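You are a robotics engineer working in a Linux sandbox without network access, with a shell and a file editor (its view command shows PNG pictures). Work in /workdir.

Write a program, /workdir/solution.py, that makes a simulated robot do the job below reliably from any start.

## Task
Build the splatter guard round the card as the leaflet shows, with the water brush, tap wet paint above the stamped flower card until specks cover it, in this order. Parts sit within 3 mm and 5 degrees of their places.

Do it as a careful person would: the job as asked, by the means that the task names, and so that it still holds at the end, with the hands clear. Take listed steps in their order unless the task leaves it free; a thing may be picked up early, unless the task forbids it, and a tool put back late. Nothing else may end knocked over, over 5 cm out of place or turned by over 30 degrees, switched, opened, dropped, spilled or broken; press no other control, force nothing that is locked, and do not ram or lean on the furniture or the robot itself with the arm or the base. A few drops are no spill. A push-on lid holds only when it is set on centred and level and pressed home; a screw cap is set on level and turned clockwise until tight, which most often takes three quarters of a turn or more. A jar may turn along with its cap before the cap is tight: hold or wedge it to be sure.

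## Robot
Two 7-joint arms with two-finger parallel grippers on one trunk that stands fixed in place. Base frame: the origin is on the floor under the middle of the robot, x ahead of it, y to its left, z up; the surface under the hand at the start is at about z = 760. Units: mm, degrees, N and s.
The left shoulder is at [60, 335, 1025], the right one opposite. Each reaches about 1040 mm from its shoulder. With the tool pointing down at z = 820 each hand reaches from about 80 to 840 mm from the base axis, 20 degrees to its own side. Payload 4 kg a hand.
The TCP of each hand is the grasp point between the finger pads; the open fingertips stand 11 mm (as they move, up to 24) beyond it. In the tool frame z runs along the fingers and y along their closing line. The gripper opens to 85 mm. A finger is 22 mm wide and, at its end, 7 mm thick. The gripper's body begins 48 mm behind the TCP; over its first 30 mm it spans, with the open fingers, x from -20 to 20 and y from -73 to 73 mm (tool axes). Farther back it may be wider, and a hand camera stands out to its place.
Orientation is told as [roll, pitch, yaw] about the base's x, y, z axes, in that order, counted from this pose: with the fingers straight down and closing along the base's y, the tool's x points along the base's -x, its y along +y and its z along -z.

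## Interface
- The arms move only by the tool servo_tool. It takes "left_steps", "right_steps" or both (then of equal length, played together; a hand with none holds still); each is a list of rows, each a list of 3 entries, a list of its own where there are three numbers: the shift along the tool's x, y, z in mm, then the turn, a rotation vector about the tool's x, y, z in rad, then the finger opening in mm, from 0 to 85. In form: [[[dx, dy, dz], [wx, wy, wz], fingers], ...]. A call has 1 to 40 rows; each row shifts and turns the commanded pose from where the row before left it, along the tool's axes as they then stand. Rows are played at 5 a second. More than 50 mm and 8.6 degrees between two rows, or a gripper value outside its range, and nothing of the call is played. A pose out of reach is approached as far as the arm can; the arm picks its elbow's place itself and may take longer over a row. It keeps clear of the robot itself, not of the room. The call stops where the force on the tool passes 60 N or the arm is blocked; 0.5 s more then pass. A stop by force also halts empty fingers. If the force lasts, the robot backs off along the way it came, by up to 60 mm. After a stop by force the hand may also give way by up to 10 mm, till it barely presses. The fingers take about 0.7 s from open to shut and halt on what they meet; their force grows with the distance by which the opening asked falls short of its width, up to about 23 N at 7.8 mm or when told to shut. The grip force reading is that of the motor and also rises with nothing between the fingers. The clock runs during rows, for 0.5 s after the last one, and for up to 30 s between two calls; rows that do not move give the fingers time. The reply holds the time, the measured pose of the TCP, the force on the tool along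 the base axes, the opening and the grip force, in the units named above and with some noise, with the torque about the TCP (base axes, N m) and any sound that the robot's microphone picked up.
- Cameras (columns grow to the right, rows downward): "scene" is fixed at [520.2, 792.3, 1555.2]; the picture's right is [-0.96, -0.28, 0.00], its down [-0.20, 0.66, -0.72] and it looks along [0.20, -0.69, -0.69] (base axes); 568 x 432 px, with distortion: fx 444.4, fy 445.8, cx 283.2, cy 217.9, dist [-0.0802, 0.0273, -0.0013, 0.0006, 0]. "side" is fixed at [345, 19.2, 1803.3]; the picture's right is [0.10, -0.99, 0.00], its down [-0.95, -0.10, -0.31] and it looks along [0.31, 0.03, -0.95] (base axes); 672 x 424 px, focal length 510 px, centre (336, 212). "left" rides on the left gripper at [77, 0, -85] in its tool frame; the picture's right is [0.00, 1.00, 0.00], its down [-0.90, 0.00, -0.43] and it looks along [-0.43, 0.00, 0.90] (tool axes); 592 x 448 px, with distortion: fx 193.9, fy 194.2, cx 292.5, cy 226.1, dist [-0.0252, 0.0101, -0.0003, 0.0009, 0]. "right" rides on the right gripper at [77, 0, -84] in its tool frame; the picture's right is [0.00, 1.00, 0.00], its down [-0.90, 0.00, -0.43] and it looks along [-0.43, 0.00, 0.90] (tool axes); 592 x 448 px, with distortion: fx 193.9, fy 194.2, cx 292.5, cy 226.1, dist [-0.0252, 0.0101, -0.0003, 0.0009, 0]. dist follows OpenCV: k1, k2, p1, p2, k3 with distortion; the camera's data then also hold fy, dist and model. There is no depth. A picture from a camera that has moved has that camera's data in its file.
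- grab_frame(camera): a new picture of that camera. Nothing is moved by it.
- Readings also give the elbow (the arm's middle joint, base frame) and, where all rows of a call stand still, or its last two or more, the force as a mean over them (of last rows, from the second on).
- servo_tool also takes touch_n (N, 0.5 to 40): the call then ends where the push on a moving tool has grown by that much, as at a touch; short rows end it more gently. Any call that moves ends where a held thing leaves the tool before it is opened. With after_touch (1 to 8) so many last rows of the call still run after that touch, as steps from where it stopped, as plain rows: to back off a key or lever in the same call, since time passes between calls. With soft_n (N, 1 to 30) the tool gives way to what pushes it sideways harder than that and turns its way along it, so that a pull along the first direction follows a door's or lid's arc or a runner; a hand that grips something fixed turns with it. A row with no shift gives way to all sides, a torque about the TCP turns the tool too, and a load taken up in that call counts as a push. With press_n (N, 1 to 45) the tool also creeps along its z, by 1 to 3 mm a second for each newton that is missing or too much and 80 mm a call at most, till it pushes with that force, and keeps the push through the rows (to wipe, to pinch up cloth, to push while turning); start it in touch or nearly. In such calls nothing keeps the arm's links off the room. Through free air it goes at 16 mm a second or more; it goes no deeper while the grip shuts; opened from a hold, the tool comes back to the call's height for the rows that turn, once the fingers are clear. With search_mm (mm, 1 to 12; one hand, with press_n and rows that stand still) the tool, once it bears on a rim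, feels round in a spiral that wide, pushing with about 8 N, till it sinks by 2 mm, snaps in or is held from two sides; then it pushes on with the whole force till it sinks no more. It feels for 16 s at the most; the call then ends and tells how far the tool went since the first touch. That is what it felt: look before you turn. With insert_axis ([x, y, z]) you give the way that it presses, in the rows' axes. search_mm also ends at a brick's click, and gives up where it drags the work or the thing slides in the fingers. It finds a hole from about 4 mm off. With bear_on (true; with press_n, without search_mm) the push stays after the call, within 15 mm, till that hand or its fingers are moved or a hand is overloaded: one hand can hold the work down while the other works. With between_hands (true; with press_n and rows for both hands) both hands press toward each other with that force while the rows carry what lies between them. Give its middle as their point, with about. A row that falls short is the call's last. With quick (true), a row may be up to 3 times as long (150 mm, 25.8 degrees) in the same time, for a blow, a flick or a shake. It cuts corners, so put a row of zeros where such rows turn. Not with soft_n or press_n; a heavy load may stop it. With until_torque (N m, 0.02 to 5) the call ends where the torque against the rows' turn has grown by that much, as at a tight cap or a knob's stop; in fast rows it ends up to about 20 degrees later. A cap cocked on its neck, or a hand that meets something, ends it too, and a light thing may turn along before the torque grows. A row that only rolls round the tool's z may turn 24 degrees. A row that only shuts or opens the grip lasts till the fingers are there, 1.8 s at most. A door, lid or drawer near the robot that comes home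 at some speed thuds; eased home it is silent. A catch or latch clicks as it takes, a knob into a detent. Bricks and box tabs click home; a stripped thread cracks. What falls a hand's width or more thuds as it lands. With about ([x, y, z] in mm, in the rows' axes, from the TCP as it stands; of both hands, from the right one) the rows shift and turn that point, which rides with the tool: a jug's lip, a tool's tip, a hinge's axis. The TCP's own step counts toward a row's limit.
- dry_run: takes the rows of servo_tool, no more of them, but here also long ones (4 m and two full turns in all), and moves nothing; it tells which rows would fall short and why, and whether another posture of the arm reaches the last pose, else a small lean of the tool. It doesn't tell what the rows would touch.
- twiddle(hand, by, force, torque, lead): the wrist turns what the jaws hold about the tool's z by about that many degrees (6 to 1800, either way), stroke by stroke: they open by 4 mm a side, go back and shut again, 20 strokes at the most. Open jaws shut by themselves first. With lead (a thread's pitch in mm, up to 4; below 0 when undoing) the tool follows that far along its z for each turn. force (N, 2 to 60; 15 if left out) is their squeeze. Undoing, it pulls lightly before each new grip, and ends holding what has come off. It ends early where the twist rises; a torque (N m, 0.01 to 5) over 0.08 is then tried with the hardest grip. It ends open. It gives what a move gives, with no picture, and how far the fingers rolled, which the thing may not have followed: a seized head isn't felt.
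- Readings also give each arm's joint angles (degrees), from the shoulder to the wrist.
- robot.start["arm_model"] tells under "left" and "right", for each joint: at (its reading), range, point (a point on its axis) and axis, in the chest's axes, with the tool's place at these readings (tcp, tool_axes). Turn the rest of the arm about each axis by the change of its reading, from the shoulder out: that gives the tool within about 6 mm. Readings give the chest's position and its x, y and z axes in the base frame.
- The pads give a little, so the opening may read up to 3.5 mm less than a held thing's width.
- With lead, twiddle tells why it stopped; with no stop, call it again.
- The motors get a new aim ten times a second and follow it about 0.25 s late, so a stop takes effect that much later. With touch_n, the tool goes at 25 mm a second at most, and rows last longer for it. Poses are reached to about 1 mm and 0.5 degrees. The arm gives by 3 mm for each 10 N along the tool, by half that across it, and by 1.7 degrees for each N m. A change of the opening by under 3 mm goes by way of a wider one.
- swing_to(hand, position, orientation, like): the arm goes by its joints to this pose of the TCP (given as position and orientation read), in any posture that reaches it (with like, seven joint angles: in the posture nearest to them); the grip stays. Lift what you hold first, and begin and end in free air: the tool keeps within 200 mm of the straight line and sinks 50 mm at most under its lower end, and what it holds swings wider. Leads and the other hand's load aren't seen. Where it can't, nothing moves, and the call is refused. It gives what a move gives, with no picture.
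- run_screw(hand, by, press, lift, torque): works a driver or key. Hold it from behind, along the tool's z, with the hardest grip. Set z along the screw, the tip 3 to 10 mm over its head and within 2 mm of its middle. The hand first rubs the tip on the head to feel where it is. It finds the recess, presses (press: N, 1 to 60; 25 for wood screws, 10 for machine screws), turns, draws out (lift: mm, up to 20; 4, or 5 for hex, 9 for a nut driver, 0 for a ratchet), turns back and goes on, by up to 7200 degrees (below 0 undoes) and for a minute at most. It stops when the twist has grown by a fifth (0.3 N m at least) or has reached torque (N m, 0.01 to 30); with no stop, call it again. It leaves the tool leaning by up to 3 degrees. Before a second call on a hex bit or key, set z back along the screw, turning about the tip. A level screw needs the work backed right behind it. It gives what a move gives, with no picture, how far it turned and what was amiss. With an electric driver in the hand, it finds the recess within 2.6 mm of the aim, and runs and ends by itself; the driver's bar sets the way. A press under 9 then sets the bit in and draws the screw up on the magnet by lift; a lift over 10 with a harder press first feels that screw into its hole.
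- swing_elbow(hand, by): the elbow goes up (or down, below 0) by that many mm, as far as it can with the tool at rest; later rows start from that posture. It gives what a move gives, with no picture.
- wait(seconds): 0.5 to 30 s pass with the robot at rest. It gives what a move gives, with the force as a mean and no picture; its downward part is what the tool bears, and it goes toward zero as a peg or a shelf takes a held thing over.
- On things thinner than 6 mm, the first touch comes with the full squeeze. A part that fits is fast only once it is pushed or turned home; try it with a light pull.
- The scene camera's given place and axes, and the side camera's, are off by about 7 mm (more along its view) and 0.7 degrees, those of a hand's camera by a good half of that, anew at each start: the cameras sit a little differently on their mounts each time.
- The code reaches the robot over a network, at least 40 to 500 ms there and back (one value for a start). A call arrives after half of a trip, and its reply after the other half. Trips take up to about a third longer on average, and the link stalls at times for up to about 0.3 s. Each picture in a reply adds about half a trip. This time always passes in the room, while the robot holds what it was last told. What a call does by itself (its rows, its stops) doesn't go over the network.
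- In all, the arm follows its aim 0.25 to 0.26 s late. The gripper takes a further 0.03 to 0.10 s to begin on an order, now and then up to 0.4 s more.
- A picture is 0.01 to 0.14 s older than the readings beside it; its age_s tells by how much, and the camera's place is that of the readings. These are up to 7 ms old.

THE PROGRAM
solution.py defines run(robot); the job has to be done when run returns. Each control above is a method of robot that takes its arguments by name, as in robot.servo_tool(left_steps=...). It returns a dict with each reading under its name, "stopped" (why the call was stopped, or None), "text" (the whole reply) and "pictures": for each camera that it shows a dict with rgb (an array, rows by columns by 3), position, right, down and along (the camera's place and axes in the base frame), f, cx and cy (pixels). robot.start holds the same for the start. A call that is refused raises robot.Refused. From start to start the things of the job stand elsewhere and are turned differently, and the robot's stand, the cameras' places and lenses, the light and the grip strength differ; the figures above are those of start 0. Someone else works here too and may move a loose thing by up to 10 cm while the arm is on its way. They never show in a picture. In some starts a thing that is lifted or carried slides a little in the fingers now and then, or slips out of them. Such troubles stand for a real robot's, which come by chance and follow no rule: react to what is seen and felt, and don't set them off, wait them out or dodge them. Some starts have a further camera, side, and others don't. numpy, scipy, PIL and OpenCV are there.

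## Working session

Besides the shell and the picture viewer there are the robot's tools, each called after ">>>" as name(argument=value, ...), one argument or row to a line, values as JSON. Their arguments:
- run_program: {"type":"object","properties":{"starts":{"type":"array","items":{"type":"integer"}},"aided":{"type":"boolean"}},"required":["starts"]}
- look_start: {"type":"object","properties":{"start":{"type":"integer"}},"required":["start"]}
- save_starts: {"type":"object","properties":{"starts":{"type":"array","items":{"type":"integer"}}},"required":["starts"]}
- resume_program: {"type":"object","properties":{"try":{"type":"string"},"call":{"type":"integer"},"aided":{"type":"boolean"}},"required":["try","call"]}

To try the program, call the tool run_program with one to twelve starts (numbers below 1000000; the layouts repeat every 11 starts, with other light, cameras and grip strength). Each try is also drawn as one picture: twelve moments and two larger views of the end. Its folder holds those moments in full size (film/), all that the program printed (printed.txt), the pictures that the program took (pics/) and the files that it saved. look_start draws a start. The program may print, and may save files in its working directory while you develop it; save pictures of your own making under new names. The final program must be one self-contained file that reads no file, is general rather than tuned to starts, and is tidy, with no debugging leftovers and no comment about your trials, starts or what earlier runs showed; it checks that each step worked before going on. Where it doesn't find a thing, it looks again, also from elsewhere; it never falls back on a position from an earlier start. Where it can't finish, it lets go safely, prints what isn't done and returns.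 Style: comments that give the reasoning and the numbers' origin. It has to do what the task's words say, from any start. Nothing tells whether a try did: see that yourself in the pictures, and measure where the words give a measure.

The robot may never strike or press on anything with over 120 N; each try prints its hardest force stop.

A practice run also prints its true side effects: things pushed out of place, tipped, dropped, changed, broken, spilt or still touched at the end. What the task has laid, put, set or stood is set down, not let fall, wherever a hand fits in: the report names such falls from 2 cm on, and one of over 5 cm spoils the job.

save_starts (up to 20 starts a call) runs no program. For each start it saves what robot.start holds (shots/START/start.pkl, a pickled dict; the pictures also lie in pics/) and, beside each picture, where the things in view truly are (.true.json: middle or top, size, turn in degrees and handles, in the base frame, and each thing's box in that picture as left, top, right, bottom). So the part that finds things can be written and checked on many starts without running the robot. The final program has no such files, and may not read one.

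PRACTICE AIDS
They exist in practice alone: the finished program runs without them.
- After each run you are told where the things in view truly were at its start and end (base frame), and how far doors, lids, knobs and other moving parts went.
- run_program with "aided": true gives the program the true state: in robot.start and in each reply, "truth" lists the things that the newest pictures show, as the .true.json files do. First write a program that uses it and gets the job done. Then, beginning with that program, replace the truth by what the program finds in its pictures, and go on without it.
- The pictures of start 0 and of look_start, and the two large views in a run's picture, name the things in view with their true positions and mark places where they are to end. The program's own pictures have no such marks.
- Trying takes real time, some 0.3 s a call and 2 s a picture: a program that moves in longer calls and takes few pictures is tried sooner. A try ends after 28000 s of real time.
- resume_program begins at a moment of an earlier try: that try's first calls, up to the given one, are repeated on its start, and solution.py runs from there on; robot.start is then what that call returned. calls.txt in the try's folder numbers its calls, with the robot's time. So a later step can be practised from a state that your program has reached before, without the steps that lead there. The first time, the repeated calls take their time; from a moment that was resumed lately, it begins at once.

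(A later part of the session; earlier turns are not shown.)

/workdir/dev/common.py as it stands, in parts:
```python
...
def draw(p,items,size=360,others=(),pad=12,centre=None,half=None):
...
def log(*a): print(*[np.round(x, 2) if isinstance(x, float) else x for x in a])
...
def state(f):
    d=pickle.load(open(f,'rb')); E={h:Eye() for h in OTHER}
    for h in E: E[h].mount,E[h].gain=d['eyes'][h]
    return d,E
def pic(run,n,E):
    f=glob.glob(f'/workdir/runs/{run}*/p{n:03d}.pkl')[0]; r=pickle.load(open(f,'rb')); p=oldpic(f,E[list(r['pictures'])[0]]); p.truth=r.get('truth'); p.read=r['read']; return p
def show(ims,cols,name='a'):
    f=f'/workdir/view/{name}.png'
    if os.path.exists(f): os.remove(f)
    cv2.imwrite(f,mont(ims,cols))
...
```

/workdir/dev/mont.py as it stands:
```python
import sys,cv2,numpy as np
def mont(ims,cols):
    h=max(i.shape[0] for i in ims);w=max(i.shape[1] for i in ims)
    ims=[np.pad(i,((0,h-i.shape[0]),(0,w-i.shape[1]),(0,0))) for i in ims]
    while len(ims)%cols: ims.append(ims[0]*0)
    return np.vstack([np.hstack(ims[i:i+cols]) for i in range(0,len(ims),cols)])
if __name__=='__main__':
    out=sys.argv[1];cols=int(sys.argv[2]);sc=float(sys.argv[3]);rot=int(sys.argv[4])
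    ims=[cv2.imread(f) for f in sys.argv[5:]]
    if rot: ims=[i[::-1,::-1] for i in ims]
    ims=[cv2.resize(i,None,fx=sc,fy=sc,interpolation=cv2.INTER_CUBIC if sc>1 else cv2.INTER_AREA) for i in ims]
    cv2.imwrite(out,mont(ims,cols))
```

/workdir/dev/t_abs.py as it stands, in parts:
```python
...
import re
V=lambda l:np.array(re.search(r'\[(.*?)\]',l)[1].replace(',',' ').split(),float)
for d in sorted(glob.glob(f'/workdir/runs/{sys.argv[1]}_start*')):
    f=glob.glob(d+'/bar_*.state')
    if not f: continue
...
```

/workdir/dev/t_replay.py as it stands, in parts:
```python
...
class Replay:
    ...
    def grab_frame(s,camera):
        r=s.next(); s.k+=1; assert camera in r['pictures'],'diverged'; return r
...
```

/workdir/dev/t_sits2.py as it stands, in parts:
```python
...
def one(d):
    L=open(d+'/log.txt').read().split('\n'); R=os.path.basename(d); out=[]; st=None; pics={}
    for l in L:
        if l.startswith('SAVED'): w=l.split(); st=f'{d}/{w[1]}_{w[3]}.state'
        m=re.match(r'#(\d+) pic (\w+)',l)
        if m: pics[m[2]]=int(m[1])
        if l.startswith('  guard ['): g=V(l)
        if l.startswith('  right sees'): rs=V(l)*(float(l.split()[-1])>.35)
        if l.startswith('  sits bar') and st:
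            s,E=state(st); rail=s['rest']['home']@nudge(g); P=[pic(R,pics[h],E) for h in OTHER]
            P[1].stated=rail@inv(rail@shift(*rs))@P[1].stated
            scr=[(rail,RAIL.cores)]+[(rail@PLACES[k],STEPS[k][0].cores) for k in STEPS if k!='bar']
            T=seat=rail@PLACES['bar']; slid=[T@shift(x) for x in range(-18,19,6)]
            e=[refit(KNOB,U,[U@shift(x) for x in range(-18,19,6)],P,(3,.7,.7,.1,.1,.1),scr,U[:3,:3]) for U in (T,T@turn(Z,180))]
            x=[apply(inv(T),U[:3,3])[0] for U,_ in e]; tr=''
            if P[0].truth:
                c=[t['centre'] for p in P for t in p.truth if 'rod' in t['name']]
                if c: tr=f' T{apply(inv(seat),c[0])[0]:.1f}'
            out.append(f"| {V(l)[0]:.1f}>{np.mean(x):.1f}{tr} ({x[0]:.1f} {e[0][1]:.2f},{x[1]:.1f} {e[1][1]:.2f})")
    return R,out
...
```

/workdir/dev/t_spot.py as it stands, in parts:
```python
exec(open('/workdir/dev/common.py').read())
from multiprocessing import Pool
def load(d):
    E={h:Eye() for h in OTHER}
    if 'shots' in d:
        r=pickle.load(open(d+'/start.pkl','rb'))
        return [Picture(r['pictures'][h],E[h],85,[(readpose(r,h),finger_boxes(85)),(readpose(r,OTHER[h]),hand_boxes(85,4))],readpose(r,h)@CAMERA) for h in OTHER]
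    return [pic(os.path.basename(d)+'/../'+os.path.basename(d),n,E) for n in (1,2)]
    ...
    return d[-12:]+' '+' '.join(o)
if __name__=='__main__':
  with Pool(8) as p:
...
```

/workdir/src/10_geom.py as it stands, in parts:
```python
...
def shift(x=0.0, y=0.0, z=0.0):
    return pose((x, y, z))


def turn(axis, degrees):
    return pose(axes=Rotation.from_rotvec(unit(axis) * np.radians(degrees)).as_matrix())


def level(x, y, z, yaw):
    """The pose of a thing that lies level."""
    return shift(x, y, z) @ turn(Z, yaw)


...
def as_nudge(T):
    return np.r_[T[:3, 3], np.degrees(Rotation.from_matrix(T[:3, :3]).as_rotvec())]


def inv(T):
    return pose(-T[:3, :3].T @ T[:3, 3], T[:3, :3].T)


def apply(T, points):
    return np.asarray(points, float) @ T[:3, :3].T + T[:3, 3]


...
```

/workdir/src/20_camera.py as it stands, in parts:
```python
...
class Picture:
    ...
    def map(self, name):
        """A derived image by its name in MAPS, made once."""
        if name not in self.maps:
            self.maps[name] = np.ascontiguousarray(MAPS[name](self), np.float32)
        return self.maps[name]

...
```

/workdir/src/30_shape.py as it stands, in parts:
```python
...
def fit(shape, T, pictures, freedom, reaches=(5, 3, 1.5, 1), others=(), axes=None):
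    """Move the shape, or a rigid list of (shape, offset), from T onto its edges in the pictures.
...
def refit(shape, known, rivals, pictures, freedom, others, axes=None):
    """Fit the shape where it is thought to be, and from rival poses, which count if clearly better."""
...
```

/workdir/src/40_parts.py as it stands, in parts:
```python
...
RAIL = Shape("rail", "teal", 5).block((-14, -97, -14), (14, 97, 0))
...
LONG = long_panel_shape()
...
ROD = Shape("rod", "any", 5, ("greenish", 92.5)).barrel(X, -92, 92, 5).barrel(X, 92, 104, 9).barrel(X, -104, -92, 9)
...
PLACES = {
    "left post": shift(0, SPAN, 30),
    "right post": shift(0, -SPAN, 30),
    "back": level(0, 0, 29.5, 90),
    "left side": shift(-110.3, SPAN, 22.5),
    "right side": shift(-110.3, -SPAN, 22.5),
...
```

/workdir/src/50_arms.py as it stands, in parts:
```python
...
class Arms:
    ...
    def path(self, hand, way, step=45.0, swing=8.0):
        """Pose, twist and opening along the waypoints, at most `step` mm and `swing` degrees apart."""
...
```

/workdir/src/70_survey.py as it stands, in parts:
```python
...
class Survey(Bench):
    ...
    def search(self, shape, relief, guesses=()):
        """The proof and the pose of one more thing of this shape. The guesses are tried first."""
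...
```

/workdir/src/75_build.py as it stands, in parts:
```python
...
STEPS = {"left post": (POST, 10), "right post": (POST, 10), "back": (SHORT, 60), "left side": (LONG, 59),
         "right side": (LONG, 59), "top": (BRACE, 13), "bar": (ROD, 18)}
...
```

```bash
cd /workdir; cat src/20_camera.py
```

```text
# ---------------------------------------------------------------- the hand's shape

TABLE = 760.0        # height of the table, as the task gives it
MAT = TABLE + 3      # top of the cutting mat
SHOULDER = {"left": np.array([60.0, 332.0, 1025.0]), "right": np.array([60.0, -332.0, 1025.0])}
WRIST = 310.0        # from the TCP back to the wrist's middle (arm model)
# A hand camera's place and axes in the tool frame, as the task gives them.
CAMERA = pose((76.8, 0, -85), np.array([[0, 1, 0], [-0.902, 0, -0.4317], [-0.4317, 0, 0.902]]).T)


def fingertip(opening):
    """How far the fingertips stand beyond the TCP: they swing on an arc from 11 to 24."""
    return float(np.interp(opening, [0, 28, 45, 59, 72, 85], [24.3, 23.5, 21.8, 19.3, 15.8, 11.0]))


@functools.lru_cache(maxsize=None)
def hand_boxes(opening, slices=1):
    """Boxes (low corner, high corner) in the tool frame that enclose the hand.

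    Pads and body follow the task's figures, the links and the rest the hand's
    outline in the other hand's camera. More slices follow the links more closely.
    """
    g, t = opening / 2, fingertip(opening)
    crank = np.radians(39 - 0.54 * opening)
    knuckle = np.array([30.6 + 31.7 * np.cos(crank), -83.5 + 31.7 * np.sin(crank)])
    side = [((-11, g, t - 38), (11, g + 7, t)), ((-8, g + 7, t - 40), (8, g + 12.5, t - 7))]
    for a, b, half in (((g + 7.5, t - 44.5), (g + 25.5, t - 51), 13.5), ((g + 25.5, t - 51), knuckle, 13.5),
                       ((13.2, -77.5), (g + 7.5, t - 44.5), 19.5)):
        joints = np.linspace(a, b, slices + 1)
        for p, q in zip(joints, joints[1:]):
            side.append(((-half, *(np.minimum(p, q) - 5.5)), (half, *(np.maximum(p, q) + 5.5))))
    boxes = side + [((x0, -y1, z0), (x1, -y0, z1)) for (x0, y0, z0), (x1, y1, z1) in side]
    return np.array(boxes + [((-20, -knuckle[0] - 5.5, -100), (20, knuckle[0] + 5.5, -63)),
                             ((-38, -38, -240), (38, 38, -80)),
                             ((-47, -47, -355), (47, 47, -240)),
                             ((-56, -16, -125), (-35, 16, -78)),
                             ((35, -48, -180), (86, 48, -128)),
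                             ((60, -16, -120), (100, 16, -79))], float)


def finger_boxes(opening):
    """The part of the hand that its own camera sees."""
    return hand_boxes(opening, 4)[:-5]


def ray_hits(origin, points, boxes, short=0.0):
    """Which lines of sight from origin to the points enter a box over `short` before they end."""
    d = points - origin
    length = np.linalg.norm(d, axis=-1)
    enter, leave = -np.inf, np.inf
    for k in range(3):
        rate = 1 / np.where(np.abs(d[:, k]) < 1e-9, 1e-9, d[:, k])
        a, b = np.outer(boxes[:, 0, k] - origin[k], rate), np.outer(boxes[:, 1, k] - origin[k], rate)
        enter, leave = np.maximum(enter, np.minimum(a, b)), np.minimum(leave, np.maximum(a, b))
    return ((enter < leave) & (leave > 0) & (enter * length < length - short)).any(0)


# ---------------------------------------------------------------- pictures

class Eye:
    """What has been learnt about one hand's camera in this run."""

    def __init__(self):
        self.mount = np.eye(4)      # from its stated place to its true one
        self.gain = np.ones(3, np.float32)      # undoes its colour cast
        self.hand_masks = {}

    def balance(self, pictures):
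        """Table and mat are grey and fill most of these pictures, so their median is the cast."""
        logs = np.concatenate([np.log(p.rgb[::4, ::4].reshape(-1, 3) + 1.0) for p in pictures])
        logs = logs[(logs.min(1) > np.log(70)) & (logs.max(1) < np.log(235))]
        tint = logs - logs.mean(1, keepdims=True)
        cast = np.median(tint, 0)
        cast = np.median(tint[np.linalg.norm(tint - cast, axis=1) < 0.1], 0)
        self.gain = np.exp(-cast).astype(np.float32)


def stated_camera(data):
    axes = np.column_stack([data["right"], data["down"], data["along"]])
    return pose(data["position"], Rotation.from_matrix(axes).as_matrix())


class Picture:
    """A hand camera's picture, with its lens and its pose."""

    def __init__(self, data, eye, opening, hands=(), stated=None):
        self.eye, self.opening = eye, opening
        self.hands = list(hands)        # (pose, boxes) of each hand at that moment: they hide things
        self.rgb = np.ascontiguousarray(data["rgb"], np.uint8)
        self.maps = {}
        self.claimed = np.zeros(self.rgb.shape[:2], np.uint8)       # in a search: 1 on the edges of known things
        self.stated = stated_camera(data) if stated is None else stated
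        self.focal = np.array([data["f"], data.get("fy", data["f"])])
        self.centre = np.array([data["cx"], data["cy"]]) - 0.5      # stated from the corner of pixel 0
        self.dist = np.asarray(data.get("dist", np.zeros(5)), float)

    @property
    def camera(self):
        return self.stated @ self.eye.mount

    @property
    def place(self):
        return self.camera[:3, 3]

    def distort(self, x, y):
        k1, k2, p1, p2, k3 = self.dist
        r = np.minimum(x * x + y * y, 6.0)
        return np.stack([x * k + 2 * p1 * x * y + p2 * (r + 2 * x * x),
                         y * k + 2 * p2 * x * y + p1 * (r + 2 * y * y)], -1)

    def project(self, points, camera=None):
        p = apply(inv(self.camera if camera is None else camera), points)
        depth = np.maximum(p[..., 2], 1.0)
        x, y = np.clip(p[..., 0] / depth, -4, 4), np.clip(p[..., 1] / depth, -4, 4)
        return self.distort(x, y) * self.focal + self.centre

    def rays(self, pixels, camera=None):
        want = (np.asarray(pixels, float) - self.centre) / self.focal
        xy = want.copy()
        for _ in range(5):
            xy += want - self.distort(xy[..., 0], xy[..., 1])
        axes = (self.camera if camera is None else camera)[:3, :3]
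        return unit(np.concatenate([xy, np.ones_like(xy[..., :1])], -1)) @ axes.T

    def grey(self):
        return self.rgb.mean(2, dtype=np.float32)

    def balanced(self):
        return self.rgb * self.eye.gain

    def map(self, name):
        """A derived image by its name in MAPS, made once."""
        if name not in self.maps:
            self.maps[name] = np.ascontiguousarray(MAPS[name](self), np.float32)
        return self.maps[name]

    def hand_mask(self):
        """The pixels that the camera's own hand may cover."""
        key = round(self.opening / 2)
        if key not in self.eye.hand_masks:
            rows, cols = self.rgb.shape[:2]
            grid = np.stack(np.meshgrid(np.arange(0.5, cols, 2), np.arange(0.5, rows, 2)), -1)
            camera = CAMERA @ self.eye.mount
            far = camera[:3, 3] + 400 * self.rays(grid.reshape(-1, 2), camera)
            boxes = finger_boxes(self.opening) + np.array([[-2.5], [2.5]])
            mask = ray_hits(camera[:3, 3], far, boxes).reshape(grid.shape[:2]).astype(np.uint8)
            self.eye.hand_masks[key] = cv2.resize(mask, (cols, rows), interpolation=cv2.INTER_NEAREST) > 0
        return self.eye.hand_masks[key]

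    def shows(self, pixels):
        """Which pixels lie in the picture and clear of the hand."""
        rows, cols = self.rgb.shape[:2]
        u, v = np.rint(pixels[..., 0]).astype(int), np.rint(pixels[..., 1]).astype(int)
        inside = (u > 1) & (v > 1) & (u < cols - 2) & (v < rows - 2)
        return inside & ~self.hand_mask()[np.clip(v, 0, rows - 1), np.clip(u, 0, cols - 1)]


def ramp(value, low, high):
    """A soft threshold: 0 at `low`, 1 at `high`."""
    return np.clip((value - low) / (high - low), 0, 1)


def hollow(image, width):
    """How far each pixel lies under its surroundings, for spots and lines narrower than `width` pixels."""
    return cv2.morphologyEx(image, cv2.MORPH_BLACKHAT, np.ones((width, width), np.uint8))


def smoothed(picture, width):
    """The picture's brightness without the bright lines that are narrower than `width` pixels."""
    return ndimage.grey_opening(picture.map("light"), width)


# Colours are told by log ratios, which shade and exposure hardly change.
# warm (red over blue): wood and board 0.5 to 0.9, card 0.2, table 0, panels about -0.2.
# green (over the mean of red and blue): rail and knobs over 0.2, pink paint far below 0.
MAPS = {
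    "log": lambda p: np.log(cv2.GaussianBlur(p.balanced(), (0, 0), 0.7) + 6),
    "light": lambda p: p.map("log").mean(2),
    "warm": lambda p: p.map("log") @ np.float32([1, 0, -1]),
    "green": lambda p: p.map("log") @ np.float32([-0.5, 1, -0.5]),
    "channels": lambda p: cv2.GaussianBlur(p.balanced(), (0, 0), 0.5) @ np.float32(
        [[0.3, 0.9, -0.6], [0.5, 0, 1.2], [0.2, -0.9, -0.6]]),
    "wood": lambda p: ramp(p.map("warm") + 0.2 * ramp(p.rgb[..., 0], 235, 250), 0.25, 0.45)     # glare clips the red
    * ramp(p.map("green"), 0.3, 0.2) * ramp(p.map("green"), -0.15, -0.05),
    "teal": lambda p: ramp(p.map("green") - 0.5 * p.map("warm"), 0.2, 0.33) * ramp(p.map("green"), 0.08, 0.14),
    "greenish": lambda p: ramp(p.map("green") - 0.5 * p.map("warm"), 0.08, 0.16),
    # The panels are half clear: they look 0.1 bluer than grey over the mat, and neither grey nor brown over wood.
    "cyan": lambda p: p.map("log") @ np.float32([-1, 1.3, -0.3]),
    "tinted": lambda p: 0.3 + 0.7 * ramp(np.abs(p.map("cyan")), 0.03, 0.075) * (1 - p.map("wood")),
    "crimson": lambda p: ramp(p.map("green"), -0.05, -0.15),
    "dark": lambda p: ramp(hollow(p.map("light"), 19), 0.2, 0.55),
    "black": lambda p: ramp(ndimage.maximum_filter(smoothed(p, 3), 11) - p.map("light"), 0.2, 0.45),
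    "fair": lambda p: (1 - p.map("dark")) * ramp(hollow(-p.map("light"), 19), -0.3, 0.25),
    # The card is brighter than what lies round it, and wider than the mat's grid lines.
    "paper": lambda p: ramp(smoothed(p, 5) - ndimage.minimum_filter(p.map("light"), 13), 0.12, 0.25),
    "any": lambda p: np.ones(p.rgb.shape[:2]),
}


def sample(image, pixels, how=cv2.INTER_LINEAR):
    """The image's values at any array of pixel places."""
    flat = np.asarray(pixels, np.float32).reshape(-1, 2)
    padded = np.zeros((len(flat) // 1024 + 1, 1024, 2), np.float32)     # remap takes maps under 32767 a side
    padded.reshape(-1, 2)[:len(flat)] = flat
    out = cv2.remap(image, padded, None, how, borderMode=cv2.BORDER_REPLICATE)
    return out.reshape(-1, *image.shape[2:])[:len(flat)].reshape(*np.shape(pixels)[:-1], *image.shape[2:])


def plane_grid(xs, ys, z):
    return np.stack(np.meshgrid(xs, ys, [z], indexing="ij"), -1)[:, :, 0]


def meet(origins, rays, weights):
    """The points nearest to bundles of rays; the arrays run over views, then points."""
    across = (np.eye(3) - rays[..., :, None] * rays[..., None, :]) * weights[..., None, None]
    pull = (across @ origins[:, None, :, None]).sum(0)
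    return np.linalg.solve(across.sum(0) + 1e-9 * np.eye(3), pull)[..., 0]


# ---------------------------------------------------------------- camera calibration
# A hand camera sits some 4 mm off its stated place, and the joints of the
# guard have under 1 mm of play. The mount is found by asking that marks on the
# table, seen from several sides, stay in one place.

def track_marks(pictures, marks, reach, unique):
    """Match a level patch round each mark from the first picture into the others."""
    half = 12 if unique else 8
    patch = plane_grid(np.arange(-half, half + 1), np.arange(-half, half + 1), 0)
    span = np.arange(-half - reach, half + reach + 1)
    window = plane_grid(span, span, 0)
    pixels = np.zeros((len(pictures), len(marks), 2))
    seen = np.zeros(pixels.shape[:2], bool)
    pixels[0], seen[0] = pictures[0].project(marks), True
    templates = sample(pictures[0].grey(), pictures[0].project(marks[:, None, None] + patch), cv2.INTER_CUBIC)
    for k, picture in enumerate(pictures[1:], 1):
        at = picture.project(marks[:, None, None] + window)
        windows = sample(picture.grey(), at, cv2.INTER_CUBIC)
        clear = picture.shows(at[:, reach:-reach:4, reach:-reach:4]).all((1, 2))
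        offsets = np.zeros_like(marks)
        for i in np.flatnonzero(clear):
            c = cv2.matchTemplate(windows[i], templates[i], cv2.TM_CCOEFF_NORMED)
            a, b = np.unravel_index(c.argmax(), c.shape)
            if c[a, b] < 0.8 or not (0 < a < 2 * reach and 0 < b < 2 * reach):
                continue
            if unique:      # the mat's grid repeats, so a wide search needs a peak that stands alone
                rest = c.copy()
                rest[max(a - 4, 0):a + 5, max(b - 4, 0):b + 5] = -1
                if 1 - rest.max() < 1.5 * (1 - c[a, b]) + 0.03:
                    continue
            n = c[a - 1:a + 2, b - 1:b + 2].astype(float)
            mixed = (n[0, 0] + n[2, 2] - n[0, 2] - n[2, 0]) / 4
            bend = -np.array([[n[0, 1] - 2 * n[1, 1] + n[2, 1], mixed], [mixed, n[1, 0] - 2 * n[1, 1] + n[1, 2]]])
            if np.linalg.eigvalsh(bend)[0] > 0.012:
                step = np.linalg.solve(bend, [(n[2, 1] - n[0, 1]) / 2, (n[1, 2] - n[1, 0]) / 2])
                offsets[i, :2], seen[k, i] = np.array([a, b]) - reach + step, True
        pixels[k] = picture.project(marks + offsets)
    keep = seen.sum(0) >= 3
    return pixels[:, keep], seen[:, keep]


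def calibrate(pictures, middle):
    """Set the camera's mount; returns the number of marks that agree and their misfit in pixels."""
    eye = pictures[0].eye
    span = np.arange(-220, 221)
    grid = plane_grid(middle[0] + span, middle[1] + span, MAT)
    at = pictures[0].project(grid)
    views = sum(p.shows(p.project(grid[::4, ::4])).astype(np.uint8) for p in pictures)
    usable = pictures[0].shows(at) & (cv2.resize(views, grid.shape[1::-1]) >= 3)
    usable = cv2.erode(usable.astype(np.uint8), np.ones((21, 21), np.uint8))
    plan = cv2.GaussianBlur(np.sqrt(sample(pictures[0].grey(), at)), (0, 0), 1.2)
    corners = cv2.goodFeaturesToTrack(plan, 400, 0.002, 9, mask=usable, blockSize=7)
    if corners is None:
        return 0, np.inf
    corners = corners[:, 0].astype(int)
    marks = grid[corners[:, 1], corners[:, 0]]

    def misfit(v):
        cameras = [p.stated @ nudge(v) for p in pictures]
        rays = np.array([r @ c[:3, :3].T for r, c in zip(own_rays, cameras)])
        points = meet(np.array([c[:3, 3] for c in cameras]), rays, seen.astype(float))
        shown = np.array([p.project(points, c) for p, c in zip(pictures, cameras)])
        return (shown - pixels) * seen[..., None], points[:, 2]

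    def residuals(v):       # most marks lie on the mat, which steadies the scale
        off, heights = misfit(v)
        return np.r_[off[seen].ravel(), 0.1 * (heights - MAT), scale * v / spread]

    v = np.zeros(6)
    spread = np.array([3, 3, 7, 0.3, 0.3, 0.3])      # the stated size of the mount's error
    for reach, unique, scale in ((24, True, 1.0), (4, False, 0.3), (2, False, 0.2)):
        eye.mount = nudge(v)
        pixels, seen = track_marks(pictures, marks, reach, unique)
        if seen.shape[1] < 4:
            return 0, np.inf
        own_rays = [p.rays(q, np.eye(4)) for p, q in zip(pictures, pixels)]
        for loss in ("soft_l1", "cauchy"):
            v = optimize.least_squares(residuals, v, loss=loss, f_scale=scale, x_scale=spread, max_nfev=25).x
    eye.mount = nudge(v)
    eye.hand_masks.clear()
    worst = np.linalg.norm(misfit(v)[0], axis=2).max(0)
    return int((worst < 0.7).sum()), float(np.median(worst))
```

```bash
cd /workdir; for s in 225 229 233 226 227; do echo == $s; grep -n -B22 'sits bar' runs/080_start$s/log.txt | grep -E 'pic|sits bar' | head -12 | cut -c1-100; done; sed -n '/===== bar/,/sits bar/p' runs/080_start225/log.txt | cut -c1-200
cat > solution.py <<'E'
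def run(robot):
    r = robot.grab_frame(camera="left")
    for t in r["truth"]:
        if any(w in t["name"] for w in ("rail","post","panel","brace","rod")): print(t["name"], t["centre"], t.get("yaw"), t.get("tilt"))
E
```

```text
== 225
393-#227 pic left 
394-#228 pic right 
403-#231 pic left 
404-#232 pic right 
409:  sits bar [-1.62  0.09 -0.71 -0.03  0.26  0.97] 0.79 TRUE 
412-#235 pic left 
413-#236 pic right 
430:  sits bar [-2.15  0.14  0.76  0.1   0.74  1.02] 0.83 TRUE 
827-#505 pic right 
831-#508 pic left 
832-#509 pic right 
849:  sits bar [-2.38  0.11  0.62  0.02  0.7   0.97] 0.86 TRUE 
== 229
359-#208 pic left 
360-#209 pic right 
369-#212 pic left 
370-#213 pic right 
375:  sits bar [ 0.51 -0.22 -0.63  0.01 -0.4  -0.15] 0.84 TRUE 
378-#216 pic left 
379-#217 pic right 
396:  sits bar [ 0.17 -0.53  0.29 -0.    0.5  -0.4 ] 0.89 TRUE 
762-#453 pic left 
763-#454 pic right 
780:  sits bar [-0.44 -0.86  0.15  0.02  0.16 -0.59] 0.92 TRUE 
915-#550 pic right 
== 233
377-#217 pic left 
378-#218 pic right 
389-#222 pic left 
390-#223 pic right 
395:  sits bar [ 0.1   0.29 -0.67 -0.02 -0.17  0.06] 0.87 TRUE 
398-#226 pic left 
399-#227 pic right 
416:  sits bar [-1.11 -0.45  0.4   0.12  0.14  0.26] 0.87 TRUE 
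811-#487 pic right 
815-#490 pic left 
816-#491 pic right 
833:  sits bar [-1.36 -0.43  0.29  0.12  0.07  0.24] 0.92 TRUE 
== 226
362-#204 pic left 
363-#205 pic right 
372-#208 pic left 
373-#209 pic right 
378:  sits bar [-0.29  1.46  0.02 -0.03 -0.17  0.11] 0.84 TRUE 
380-#211 pic left 
381-#212 pic right 
398:  sits bar [0.7  0.4  0.4  0.05 0.18 0.  ] 0.9 TRUE 
689-#403 pic right 
693-#406 pic left 
694-#407 pic right 
711:  sits bar [ 0.21  0.47  0.48  0.05 -0.01  0.12] 0.9 TRUE 
== 227
388-#225 pic left 
389-#226 pic right 
402-#231 pic left 
403-#232 pic right 
408:  sits bar [ 0.01 -0.37 -0.21 -0.02 -0.38  0.17] 0.91 TRUE 
411-#235 pic left 
412-#236 pic right 
429:  sits bar [-0.81 -0.52  0.17  0.08  0.08  0.25] 0.93 TRUE 
934-#572 pic right 
938-#575 pic left 
939-#576 pic right 
956:  sits bar [-0.23 -0.55  0.11  0.09  0.35  0.25] 0.93 TRUE 
===== bar
SAVED bar call 212
plan rod 0.52 [('[-8.2  0.  16.3] rpy[180.  20. 180.]', 26)]
#213 t404.1  R14 [452.4, -478.8, 999.3] F[-1.1, -0.2, -0.4] w85.3 q[-17, 12, 9, 104, -8, 56, 89] e1435   
#214 t408.9  L18 [558.3, -226.3, 853.1] F[-0.2, 0.0, 0.5] w26.6 q[45, 60, -21, 52, 36, 57, 109] e1238   
#215 pic left 
  refit rod [-0.11 -0.07 -0.04  0.    0.    0.11] 0.91 rival []
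#216 t410.3  L2 [564.6, -228.6, 840.8] F[0.7, 0.1, 0.6] w26.6   
#217 t413.1  L11 [578.7, -233.4, 802.6] F[-0.7, -0.3, -0.4] w26.6 {'touch_n': 8.0}  
#218 t414.3  L2 [578.6, -233.4, 802.8] F[0.1, 1.0, 0.6] w10.2   
#219 t416.1  L6 [578.8, -233.6, 846.7] F[0.7, -0.1, 0.0] w10.2   
#220 t420.2  L17 [597.8, 218.3, 890.2] F[-0.4, -0.4, 0.0] w10.2 q[20, 45, -3, 71, 21, 72, 60] e1324   
#221 t423.9  R15 [648.6, 10.7, 958.2] F[0.4, 0.4, 0.4] w85.3 q[-10, 51, -29, 96, -89, 39, 143] e1294   
#222 pic left 
#223 pic right 
  guard [-0.26  0.98 -0.13  0.   -0.02 -0.13] 0.76
  right sees [ 0.57 -0.34 -0.26] 0.75
  drift [-0.2   0.34 -0.11  0.   -0.02 -0.14]
  refit rod [ 1.07 -0.07 -1.43 -0.   -0.17 -0.08] 0.85 rival []
#224 t426.6  L6 [595.3, 221.9, 862.5] F[-0.6, -0.1, 0.3] w10.2   
#225 t429.1  L10 [595.6, 221.6, 849.9] F[-0.5, -0.6, 0.8] w10.2 {'touch_n': 4.0}  
  peck 0 0 [-0.09  0.76 -8.63]
#226 t430.3  L3 [595.5, 221.6, 844.4] F[0.6, 0.1, -0.2] w10.2 {'touch_n': 5.0}  
  down [-0.22  0.76  3.87]
#227 pic left 
#228 pic right 
  guard [-1.1  -0.69 -0.14 -0.   -0.02  0.74] 0.65
  right sees [-0.38  1.09  0.64] 0.69
  drift [-0.53  0.19 -0.12  0.   -0.02  0.44]
  refit rod [ 0.09 -0.06 -0.25  0.   -0.13 -0.01] 0.89 rival []
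  lined up [0.12 3.45 3.6 ]
#229 t432.6  L4 [595.1, 217.9, 841.2] F[0.5, 1.0, 0.7] w10.2   
  lined up [-0.48 -0.24  0.4 ]
#230 t435.4  L9 [597.3, 201.4, 888.6] F[0.0, 0.4, -0.2] w26.0 q[21, 46, -3, 70, 21, 74, 58] e1316   
#231 pic left 
#232 pic right 
  guard [-0.19  0.66 -0.16 -0.   -0.02 -0.39] 0.79
  right sees [ 0.25 -0.09 -0.16] 0.81
  drift [-0.39  0.32 -0.13 -0.   -0.02 -0.09]
  refit rod [-1.62  0.09 -0.71 -0.03  0.26  0.97] 0.79 rival [(array([-3.03,  0.07, -0.71, -0.18, -0.06,  0.96]), 0.89)]
  sits bar [-1.62  0.09 -0.71 -0.03  0.26  0.97] 0.79 TRUE 
```

>>> resume_program(
  try="080_start225",
  call=236,
  aided=true,
)

```text
start 225: the program ran to its end; ended at 442 s after 1 calls; force stops 0; side effects: none; picture: runs/081_start225/film.png
truly, at the start (base frame, mm): grooved post middle [562.0, -167.0, 810.0], turned 177.0 degrees; long guard panel middle [591.0, -35.0, 805.0], turned 0.0 degrees; grooved post middle [663.0, -213.0, 796.0], turned -179.0 degrees; long guard panel middle [591.0, -73.0, 805.0], turned 0.0 degrees; short guard panel middle [587.0, -111.0, 798.0], turned 0.0 degrees; wooden guard brace middle [551.0, -308.0, 765.0], turned 176.0 degrees; wooden tapping rod middle [587.0, -235.0, 786.0], turned -90.0 degrees; water brush middle [610.0, 66.0, 770.0], turned 90.0 degrees; stamped flower card middle [643.0, 228.0, 763.0], its own corners [[535.0, 272.0, 763.0], [536.0, 183.0, 763.0], [752.0, 185.0, 763.0], [751.0, 273.0, 763.0]], 100% lying open; water brush head middle [540.0, 66.0, 770.0], turned 90.0 degrees; small project board middle [587.0, -135.0, 773.0], turned -90.0 degrees; cutting mat middle [701.0, 300.0, 761.0], turned -90.0 degrees
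truly, at the end (base frame, mm): grooved post middle [776.0, 309.0, 808.0], turned -90.0 degrees; long guard panel middle [663.0, 309.0, 799.0], turned 0.0 degrees; grooved post middle [776.0, 149.0, 808.0], turned -2.0 degrees; long guard panel middle [665.0, 149.0, 799.0], turned 0.0 degrees; short guard panel middle [776.0, 230.0, 806.0], turned 90.0 degrees; wooden guard brace middle [776.0, 229.0, 842.0], turned -90.0 degrees; wooden tapping rod middle [595.0, 226.0, 823.0], turned 1.0 degrees; water brush middle [610.0, 66.0, 770.0], turned 90.0 degrees; stamped flower card middle [643.0, 228.0, 763.0], its own corners [[535.0, 272.0, 763.0], [536.0, 183.0, 763.0], [752.0, 185.0, 763.0], [751.0, 274.0, 763.0]], 100% lying open; water brush head middle [540.0, 66.0, 770.0], turned 90.0 degrees; water brush tuft middle [509.0, 66.0, 770.0], turned to 0.0 degrees (shut 0.0, open 65.0); cutting mat middle [701.0, 300.0, 761.0], turned -90.0 degrees; rinse jar middle [800.0, -100.0, 801.0], turned -90.0 degrees; brush cover middle [856.0, 44.0, 771.0], turned 20.0 degrees; small project board middle [587.0, -135.0, 773.0], turned -90.0 degrees; green guard rail middle [776.0, 229.0, 770.0], turned -90.0 degrees
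truly, parts that move: water brush tuft turns from 0 (shut) to 65 (open) degrees: 0 at the start, 0 to 0 on the way, 0 at the end
grooved post [776.0, 309.0, 808.0] -90.0 0
long guard panel [663.0, 309.0, 799.0] 0.0 0
grooved post [776.0, 149.0, 808.0] -2.0 0
long guard panel [665.0, 149.0, 799.0] 0.0 0
short guard panel [776.0, 230.0, 806.0] 90.0 0
wooden guard brace [776.0, 229.0, 842.0] -90.0 0
wooden tapping rod [595.0, 226.0, 823.0] 1.0 90
green guard rail [776.0, 229.0, 770.0] -90.0 0
```

```bash
cd /workdir; cat > dev/t_rod.py <<'E'
exec(open('/workdir/dev/common.py').read())
import re
V=lambda l:np.array(re.search(r'\[(.*?)\]',l)[1].replace(',',' ').split(),float)
def looks(d):
    "all see_guard picture pairs: (step, nleft, nright, placed names, sits names)"
    o=[];pics=[];step='';placed=[]
    for l in open(d+'/log.txt'):
        m=re.match(r'#(\d+) pic',l)
        if m: pics.append(int(m[1]))
        if l.startswith('====='): step=l[6:].strip()
        if l.startswith('  right sees'): o.append(dict(step=step,pics=pics[-2:],placed=list(placed),sits=[]))
        if l.startswith('  sits'):
            n=l[7:l.index('[')].strip(); o[-1]['sits'].append(n)
            if n not in placed: placed.append(n)
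    return o
def setup(d):
    st,E=state(glob.glob(d+'/bar_*.state')[0]); return st['rest']['home'],E
if __name__=='__main__':
  d='/workdir/runs/'+sys.argv[1]; home,E=setup(d); ims=[]
  true=shift(*(np.round((home[:2,3]-[776,179])/50)*50+[776,178.7]),777)
  for k in [k for k in looks(d) if 'bar' in k['sits']][:2]:
    P=[pic(sys.argv[1],n,E) for n in k['pics']]
    scr=[(true@PLACES[n],STEPS[n][0].cores) for n in STEPS if n!='bar']
    for Q in ([P[0]],[P[1]],P):
        print([ (round(T[1,3],1),round(s,2)) for x in (-6,-3,0,3) for T,s in [fit(ROD,true@PLACES['bar']@shift(x),Q,(2,2,1,1,1,2),(3,1.5,1),scr)]])
    T=level(595,226,822.5,91) if len(sys.argv)<3 else level(*map(float,sys.argv[2:6]))
    for p in P:
        for e in (98,-98): ims.append(draw(p,[(ROD,T)],340,scr,centre=apply(T,e*X),half=18))
  show(ims,4)
E
python3 dev/t_rod.py 080_start225
```

```text
[(np.float64(224.4), 0.8), (np.float64(227.1), 0.91), (np.float64(227.3), 0.89), (np.float64(230.7), 0.82)]
[(np.float64(225.5), 0.99), (np.float64(226.9), 1.0), (np.float64(228.0), 0.99), (np.float64(231.9), 0.64)]
[(np.float64(224.1), 0.76), (np.float64(227.3), 0.91), (np.float64(227.4), 0.91), (np.float64(230.7), 0.76)]
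[(np.float64(221.9), 0.72), (np.float64(226.6), 0.94), (np.float64(227.0), 0.94), (np.float64(231.7), 0.74)]
[(np.float64(223.7), 0.82), (np.float64(226.1), 0.83), (np.float64(228.5), 0.83), (np.float64(230.8), 0.84)]
[(np.float64(222.1), 0.7), (np.float64(226.5), 0.88), (np.float64(226.8), 0.88), (np.float64(231.6), 0.77)]
```

View /workdir/view/a.png

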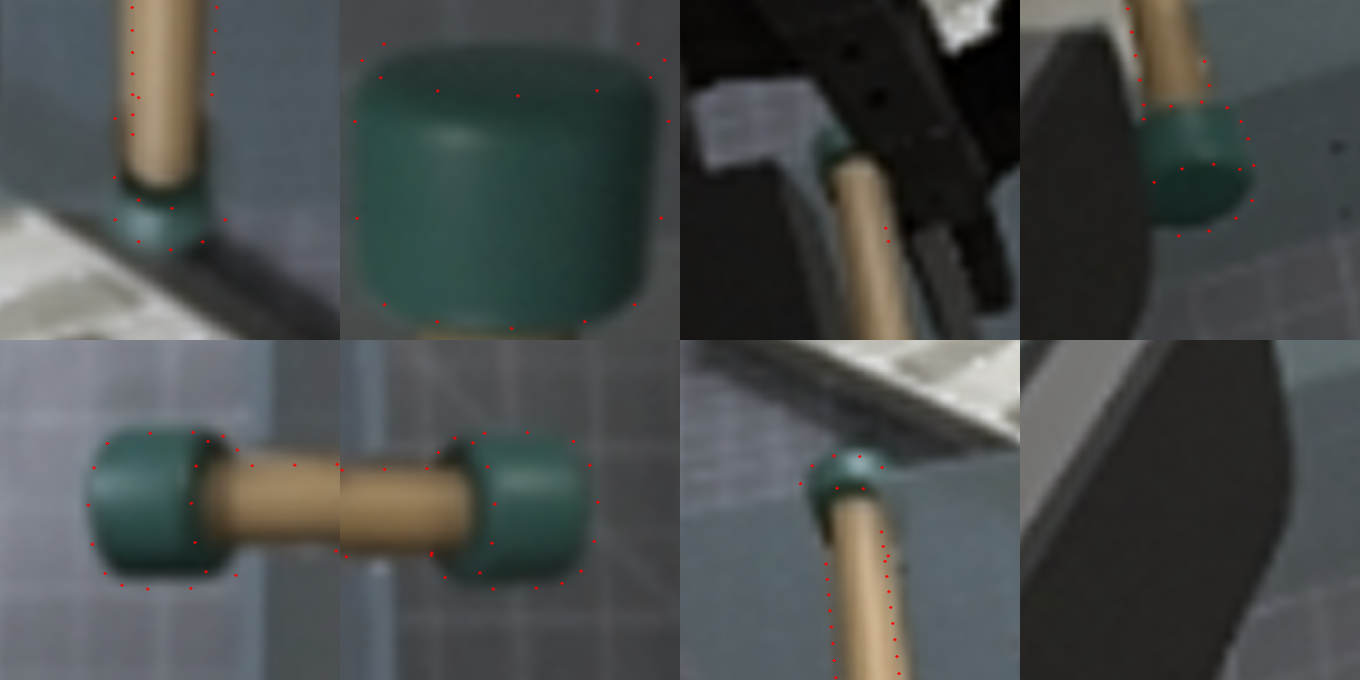

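```bash
cd /workdir; cat > dev/t_yaw.py <<'E'
__name__='x'
exec(open('/workdir/dev/t_rod.py').read())
__name__='__main__'
from multiprocessing import Pool
def one(d):
    if not glob.glob(d+'/bar_*.state'): return d,[]
    home,E=setup(d); R=os.path.basename(d); o=[]
    true=shift(*(np.round((home[:2,3]-[776,179])/50)*50+[776,178.7]),777)
    for k in looks(d):
        P=[pic(R,n,E) for n in k['pics']]
        frame=[(RAIL,np.eye(4))]+[(STEPS[n][0],PLACES[n]) for n in k['placed'] if STEPS[n][0] not in (LONG,ROD)]
        scr=[(true@PLACES[n],STEPS[n][0].cores) for n in k['placed'] if STEPS[n][0] in (LONG,ROD)]
        row=[]
        for Q,fr in (([P[0]],(2,2,.05,.02,.02,1)),([P[1]],(1,1,1,.05,.05,1))):
            for y0 in (-.3,.3):
                T,s=fit(frame,true@turn(Z,y0),Q,fr,(3,1.5,1),scr); v=as_nudge(inv(true)@T); row+=[v[0],v[1],v[5],s]
        o.append((k['step'] if len(k['sits'])<2 else 'check',row))
    return R,o
with Pool(2) as p: res=p.map(one,sum((sorted(glob.glob('/workdir/runs/'+a)) for a in sys.argv[1:]),[]))
pickle.dump(res,open('/tmp/yaw.pkl','wb'))
E
time python3 dev/t_yaw.py '077_*' '080_*'
python3 - <<'E'
import pickle,numpy as np
np.set_printoptions(precision=2,suppress=True,linewidth=200)
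for R,o in pickle.load(open('/tmp/yaw.pkl','rb')):
    if not o: continue
    a=np.array([r for s,r in o]); 
    f=lambda v,s:' '.join('   .' if q<.35 else f'{x*100:4.0f}' for x,q in zip(v[-17:],s[-17:]))
    print(R[-3:],'L',f((a[:,2]+a[:,6])/2,a[:,3]));print('    R',f((a[:,10]+a[:,14])/2,a[:,11]))
E
```

```text
212 L   38  -13   -8   19  -10   -2  -13  -14  -17  -13   29   10   13    5  -11    5   10
    R   16  -40  -10   -8    7    9   -5   -8   -7  -12  -21    2    .    .    .   15   18
213 L  -23   41   41   -7  -22  -16  -12  -15  -12    1   -8   13  -13  -26  -18    6   -8
    R    0  -21    9    5  -12   -9    6  -10   -9  -15  -11   33   -1    0    0   -0   -9
214 L  -24    6    3   37   13   20   14    6    6   14   17    .   10  -38   15   -8   -2
    R   -5  -25  -28   -9   -9   -6   -7   -0   -0    5    2   19   13    2    1   11    1
215 L   -4  -20   10   10   -9   16   12  -17  -17   -4   19    .   29    6  -79  -24  -15
    R   23    .   32   -8    9   26   23    3   12    1   -8    6    .    .    .   -5   -4
216 L  -19  -13    4   49    6    2   -1   -6    3   -4    1  -29  -37  -65  -39  -26  -17
    R  -23    5  -17    7   10    2   -9   -6    9    2   -3   11  -20  -17  -17   -8  -22
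217 L  -24   -2  -24    3   -5   -2    5   -6    4  -16  -21   -6   48    6  -10   -7   -8
    R   14  -16   10   29   36   46   30   17   30   28  133   26   23   23   15   13   21
218 L  -19   15   25   15  -10   -7  -10   -5  -10  -15   11    .  -18   12   -4  -14   -9
    R  -12  -19  -24  -24  -25  -25  -24  -29  -26   -9  -18    7    .    .    .  -27  -21
219 L   26   23   34   40    9   12   11    5    1   11   -2    2   10   21   24    9    2
    R   18   10   25   18    8   23   11   30    8   21   13   39    .    .    .    9   10
220 L  -21   -3    8   31    3    5    3    9   -1    4   13    .   22   -3   19   17   12
    R   -2    6  -16   -1   -5    4    8    4  -13  -12   -9   10   16    5    7   17    7
221 L  -28  -32  -34  -53  -28  -31  -20  -21  -33  -28   -8   -3  -15   37  -10  -39  -34
    R   -1    .  -28   -0    6    4    2    8   10   21    9   50   -2   -3   -3   -4  -10
222 L  -10  -13  -13   -3   -5  -10    0   -7  -21  -28   11   -5    7    2  -12  -16   -6
    R  -38  -24  -24  -19  -21  -19  -18    1    .    .    .  -21  -24  -15  -13  -22  -20
223 L   59    9   17   50   14    6   11    2    5    9   15   -4   -2    0   24   27   27
    R  -22  -26   -5  -19   -6  -10  -14   -1   -8   -5  -20    4    .    .    .    6    2
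224 L  -55  -27   -9    5  -10   -3  -17  -11  -22  -12   10    4   -4    1   -2  -11  -18
    R   19   -1  -17   -2  -10   -2    1    7   -5    3    8   40   -0    1    1   -7  -10
225 L   -6   -2  -22   10   -3   13    9    1  -11    4   -5   11    3  105  -30  -30  -26
    R   -3  -24  -20  -10  -10    2    2   -8  -26  -19  -23  -13  -37  -30  -31  -37  -28
226 L   35   77  103  102   69   66   66   74   69   70   75    .   49   67   49   49   49
    R   -4   53   87   85   78   81   84   77  100   99   82  100   87   93   90   92   84
227 L  -27  -62  -36  -23  -44  -45  -47  -34  -44  -44  -35    .  -12   11  -29  -52  -46
    R   -9  -39  -51  -44  -43  -46  -46  -57  -56  -52  -60  -52  -35  -42  -40  -39  -47
228 L    7  -24    5    2    .    1    1   -0   -1    2  -22  -26  -17   -1   42  -23  -24
    R  -18  -16   -0    9   20   18    3   -2    3    8   -9   -2    .    .    .  -16  -12
229 L   26   24   50    4    1    5   -7   -7    1    1    .   63   57   55   43   45   50
    R    .   34    4   20   20   17   16   17   17   14   44    .    .    .   57   52   50
230 L    0   33   28   21    5    6   -5   -2   -8   -9  -15    .  -17  -12    4    3   -9
    R   17   12   33    1    6   20   19   13   32   31   12   36    .    .    .   12   19
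232 L  -12  -13    3  -30   -7   15    4   -1   -8    7   -6   -6    6   36   -7  -26  -31
    R    6    .   24   15   25   17   15   19   15   18   25   40   17   21   19   18   13
233 L   -7    2    4    3   -2    1    6    0   -1    2   41   -0   22   10   33   11    7
    R  -24  -46  -26  -11  -15   -8  -13  -18    3    2    4   28    .    .    .   10   11
234 L    1    3  -23    9   -3   11   -8   -8   -2   -8   11    .  -17  -24  -23  -21  -24
    R    7  -17  -15   11   18   17   15   18   21   17    7   21  -13   -4   -4   -4   -5
235 L  -15    8   34   22   17   15   15   22    9   12   20   10   36   37   26   15   22
    R   -5   -4    0   19   20   20   13   21   28   20   15   48   29   30   29   28   37
real	0m21.287s
user	0m37.960s
sys	0m1.165s
```

```bash
cd /workdir; cat > dev/t_len.py <<'E'
__name__='x'
exec(open('/workdir/dev/t_rod.py').read())
__name__='__main__'
from multiprocessing import Pool
log=lambda *a:None
def cur(shape,S,P,scr):
    return refit(shape,S,[S@shift(x) for x in range(-18,19,6)],P,(2,2,1,1,1,2),scr)[0]
def twice(shape,S,P,scr):
    T=cur(shape,S,P,scr)
    for _ in range(2): T=fit(shape,T,P,(5,2,1,1,1,2),(5,3,1.5,1),scr,T[:3,:3])[0]
    return T
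def once(shape,S,P,scr):
    T=cur(shape,S,P,scr)
    return fit(shape,T,P,(4,4,1,1,1,2),(6,4,3,1.5,1),scr)[0]
def near(shape,S,P,scr):
    T=cur(shape,S,P,scr)
    return max([fit(shape,T@shift(x),P,(2,2,1,1,1,2),(3,1.5,1),scr)+(x,) for x in (0,-2,2)],key=lambda r:r[1]-.005*abs(r[2]))[0]
def one(d):
    if not glob.glob(d+'/bar_*.state'): return d,[]
    home,E=setup(d); R=os.path.basename(d); o=[]
    for k in looks(d):
      for name in set(k['sits'])&{'bar','left side','right side'}:
        if len(k['sits'])>1 and k['step']!='bar': continue
        P=[pic(R,n,E) for n in k['pics']]
        shape=STEPS[name][0]
        scr=[(home@PLACES[n],STEPS[n][0].cores) for n in k['placed'] if n!=name]+[(home,RAIL.cores)]
        S=shift(*(np.round((home[:2,3]-[776,179])/50)*50+[776,178.7]),777)@PLACES[name]
        o.append((name,len(k['sits'])>1,[[(inv(S)@f(shape,S@shift(x),P,scr))[0,3] for x in (-4,-3,0,3,4)] for f in (cur,twice,once,near)]))
    return R,o
with Pool(2) as p: res=p.map(one,sum((sorted(glob.glob('/workdir/runs/'+a)) for a in sys.argv[1:]),[]))
pickle.dump(res,open('/tmp/len.pkl','wb'))
for name in ('bar','left side','right side'):
  for chk in (False,True):
    a=np.array([r[2] for R,o in res for r in o if r[:2]==(name,chk)]); print(name,chk,len(a))
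    for i,f in enumerate(('cur','twice','once','near')): print('  ',f,'mean',a[:,i].mean(0),'sd',a[:,i].std(0),'max',np.abs(a[:,i]).max(0))
E
time python3 dev/t_len.py '077_*' '080_*'
```

```text
bar False 24
   cur mean [-0.39 -0.21  0.09  0.81  1.08] sd [1.51 1.28 1.28 1.27 1.51] max [3.73 3.32 3.46 3.71 4.3 ]
   twice mean [0.19 0.19 0.21 0.26 0.24] sd [1.42 1.42 1.42 1.42 1.43] max [3.83 3.88 3.9  3.89 3.9 ]
   once mean [0.12 0.13 0.18 0.29 0.3 ] sd [1.41 1.4  1.41 1.37 1.37] max [3.82 3.79 3.82 3.84 3.87]
   near mean [-0.03  0.14  0.18  0.46  0.35] sd [1.44 1.37 1.38 1.34 1.34] max [3.8  3.63 3.81 3.72 3.86]
bar True 23
   cur mean [-1.93 -1.2   0.06  1.76  2.67] sd [1.44 1.35 1.01 1.21 1.06] max [4.02 3.29 2.46 3.68 4.29]
   twice mean [-0.97 -0.23  0.66  1.52  1.88] sd [1.69 1.75 1.86 2.24 2.45] max [4.77 3.8  4.69 5.56 6.19]
   once mean [-1.28 -0.72  0.4   1.46  1.8 ] sd [1.43 1.48 1.45 2.01 2.14] max [4.34 3.49 3.77 5.   5.23]
   near mean [-1.16 -0.69  0.3   1.55  1.9 ] sd [1.31 1.46 1.2  2.01 2.11] max [3.7  3.48 2.15 5.1  5.4 ]
left side False 23
   cur mean [-2.76 -0.43  0.16  1.04  1.58] sd [1.64 0.67 0.57 0.89 1.25] max [5.03 2.49 1.74 3.22 4.37]
   twice mean [-0.95  0.23  0.22  0.47  0.45] sd [2.94 0.7  0.69 0.75 0.75] max [9.4  1.92 1.93 1.92 1.82]
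   once mean [-0.59  0.22  0.22  0.5   0.55] sd [2.26 0.69 0.69 0.76 0.74] max [7.75 1.92 1.9  1.93 1.93]
   near mean [-0.27  0.26  0.31  0.4   0.57] sd [1.14 0.67 0.72 0.7  0.68] max [5.01 1.83 1.83 1.88 1.91]
left side True 24
   cur mean [-2.6  -0.69 -0.15  1.55  2.71] sd [1.8  0.83 0.79 1.12 1.29] max [5.78 2.39 1.74 4.26 4.57]
   twice mean [-1.52 -0.19 -0.19  0.16  0.16] sd [2.28 0.9  0.9  1.28 1.27] max [6.22 2.09 2.09 3.34 3.34]
   once mean [-1.29 -0.2  -0.19 -0.15 -0.14] sd [2.2  0.89 0.89 0.88 0.88] max [6.17 2.07 2.08 2.04 2.05]
   near mean [-0.66 -0.22 -0.18 -0.08  0.3 ] sd [1.36 0.86 0.89 0.79 1.08] max [5.93 2.08 2.03 1.7  4.15]
right side False 23
   cur mean [-2.86 -0.79  0.25  1.07  2.27] sd [1.78 1.24 0.63 1.07 1.55] max [5.63 3.37 1.3  4.09 4.69]
   twice mean [-0.34  0.3   0.28  0.37  0.93] sd [2.19 0.75 0.69 0.77 1.41] max [7.27 1.62 1.62 1.65 5.36]
   once mean [-0.49  0.27  0.28  0.37  0.48] sd [2.21 0.7  0.69 0.75 0.72] max [7.83 1.55 1.58 1.6  1.7 ]
   near mean [-0.81  0.24  0.31  0.85  0.71] sd [2.08 0.72 0.71 1.38 1.01] max [6.78 1.5  1.58 5.21 4.38]
right side True 24
   cur mean [-2.74 -1.24 -0.27  1.85  3.16] sd [1.2  1.08 0.92 1.05 1.06] max [4.35 3.56 2.35 4.15 4.97]
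   twice mean [-0.58 -0.37 -0.22  0.26  0.44] sd [1.46 1.19 0.98 1.52 1.69] max [4.65 3.63 2.32 5.13 5.17]
   once mean [-0.3  -0.21 -0.18 -0.16 -0.05] sd [0.94 0.96 0.98 0.96 1.12] max [2.32 2.32 2.31 2.29 2.54]
   near mean [-0.4  -0.3  -0.24 -0.18  0.57] sd [0.91 0.97 0.98 0.94 1.47] max [2.34 2.32 2.32 2.27 5.08]
real	3m7.781s
user	5m44.219s
sys	0m0.439s
```

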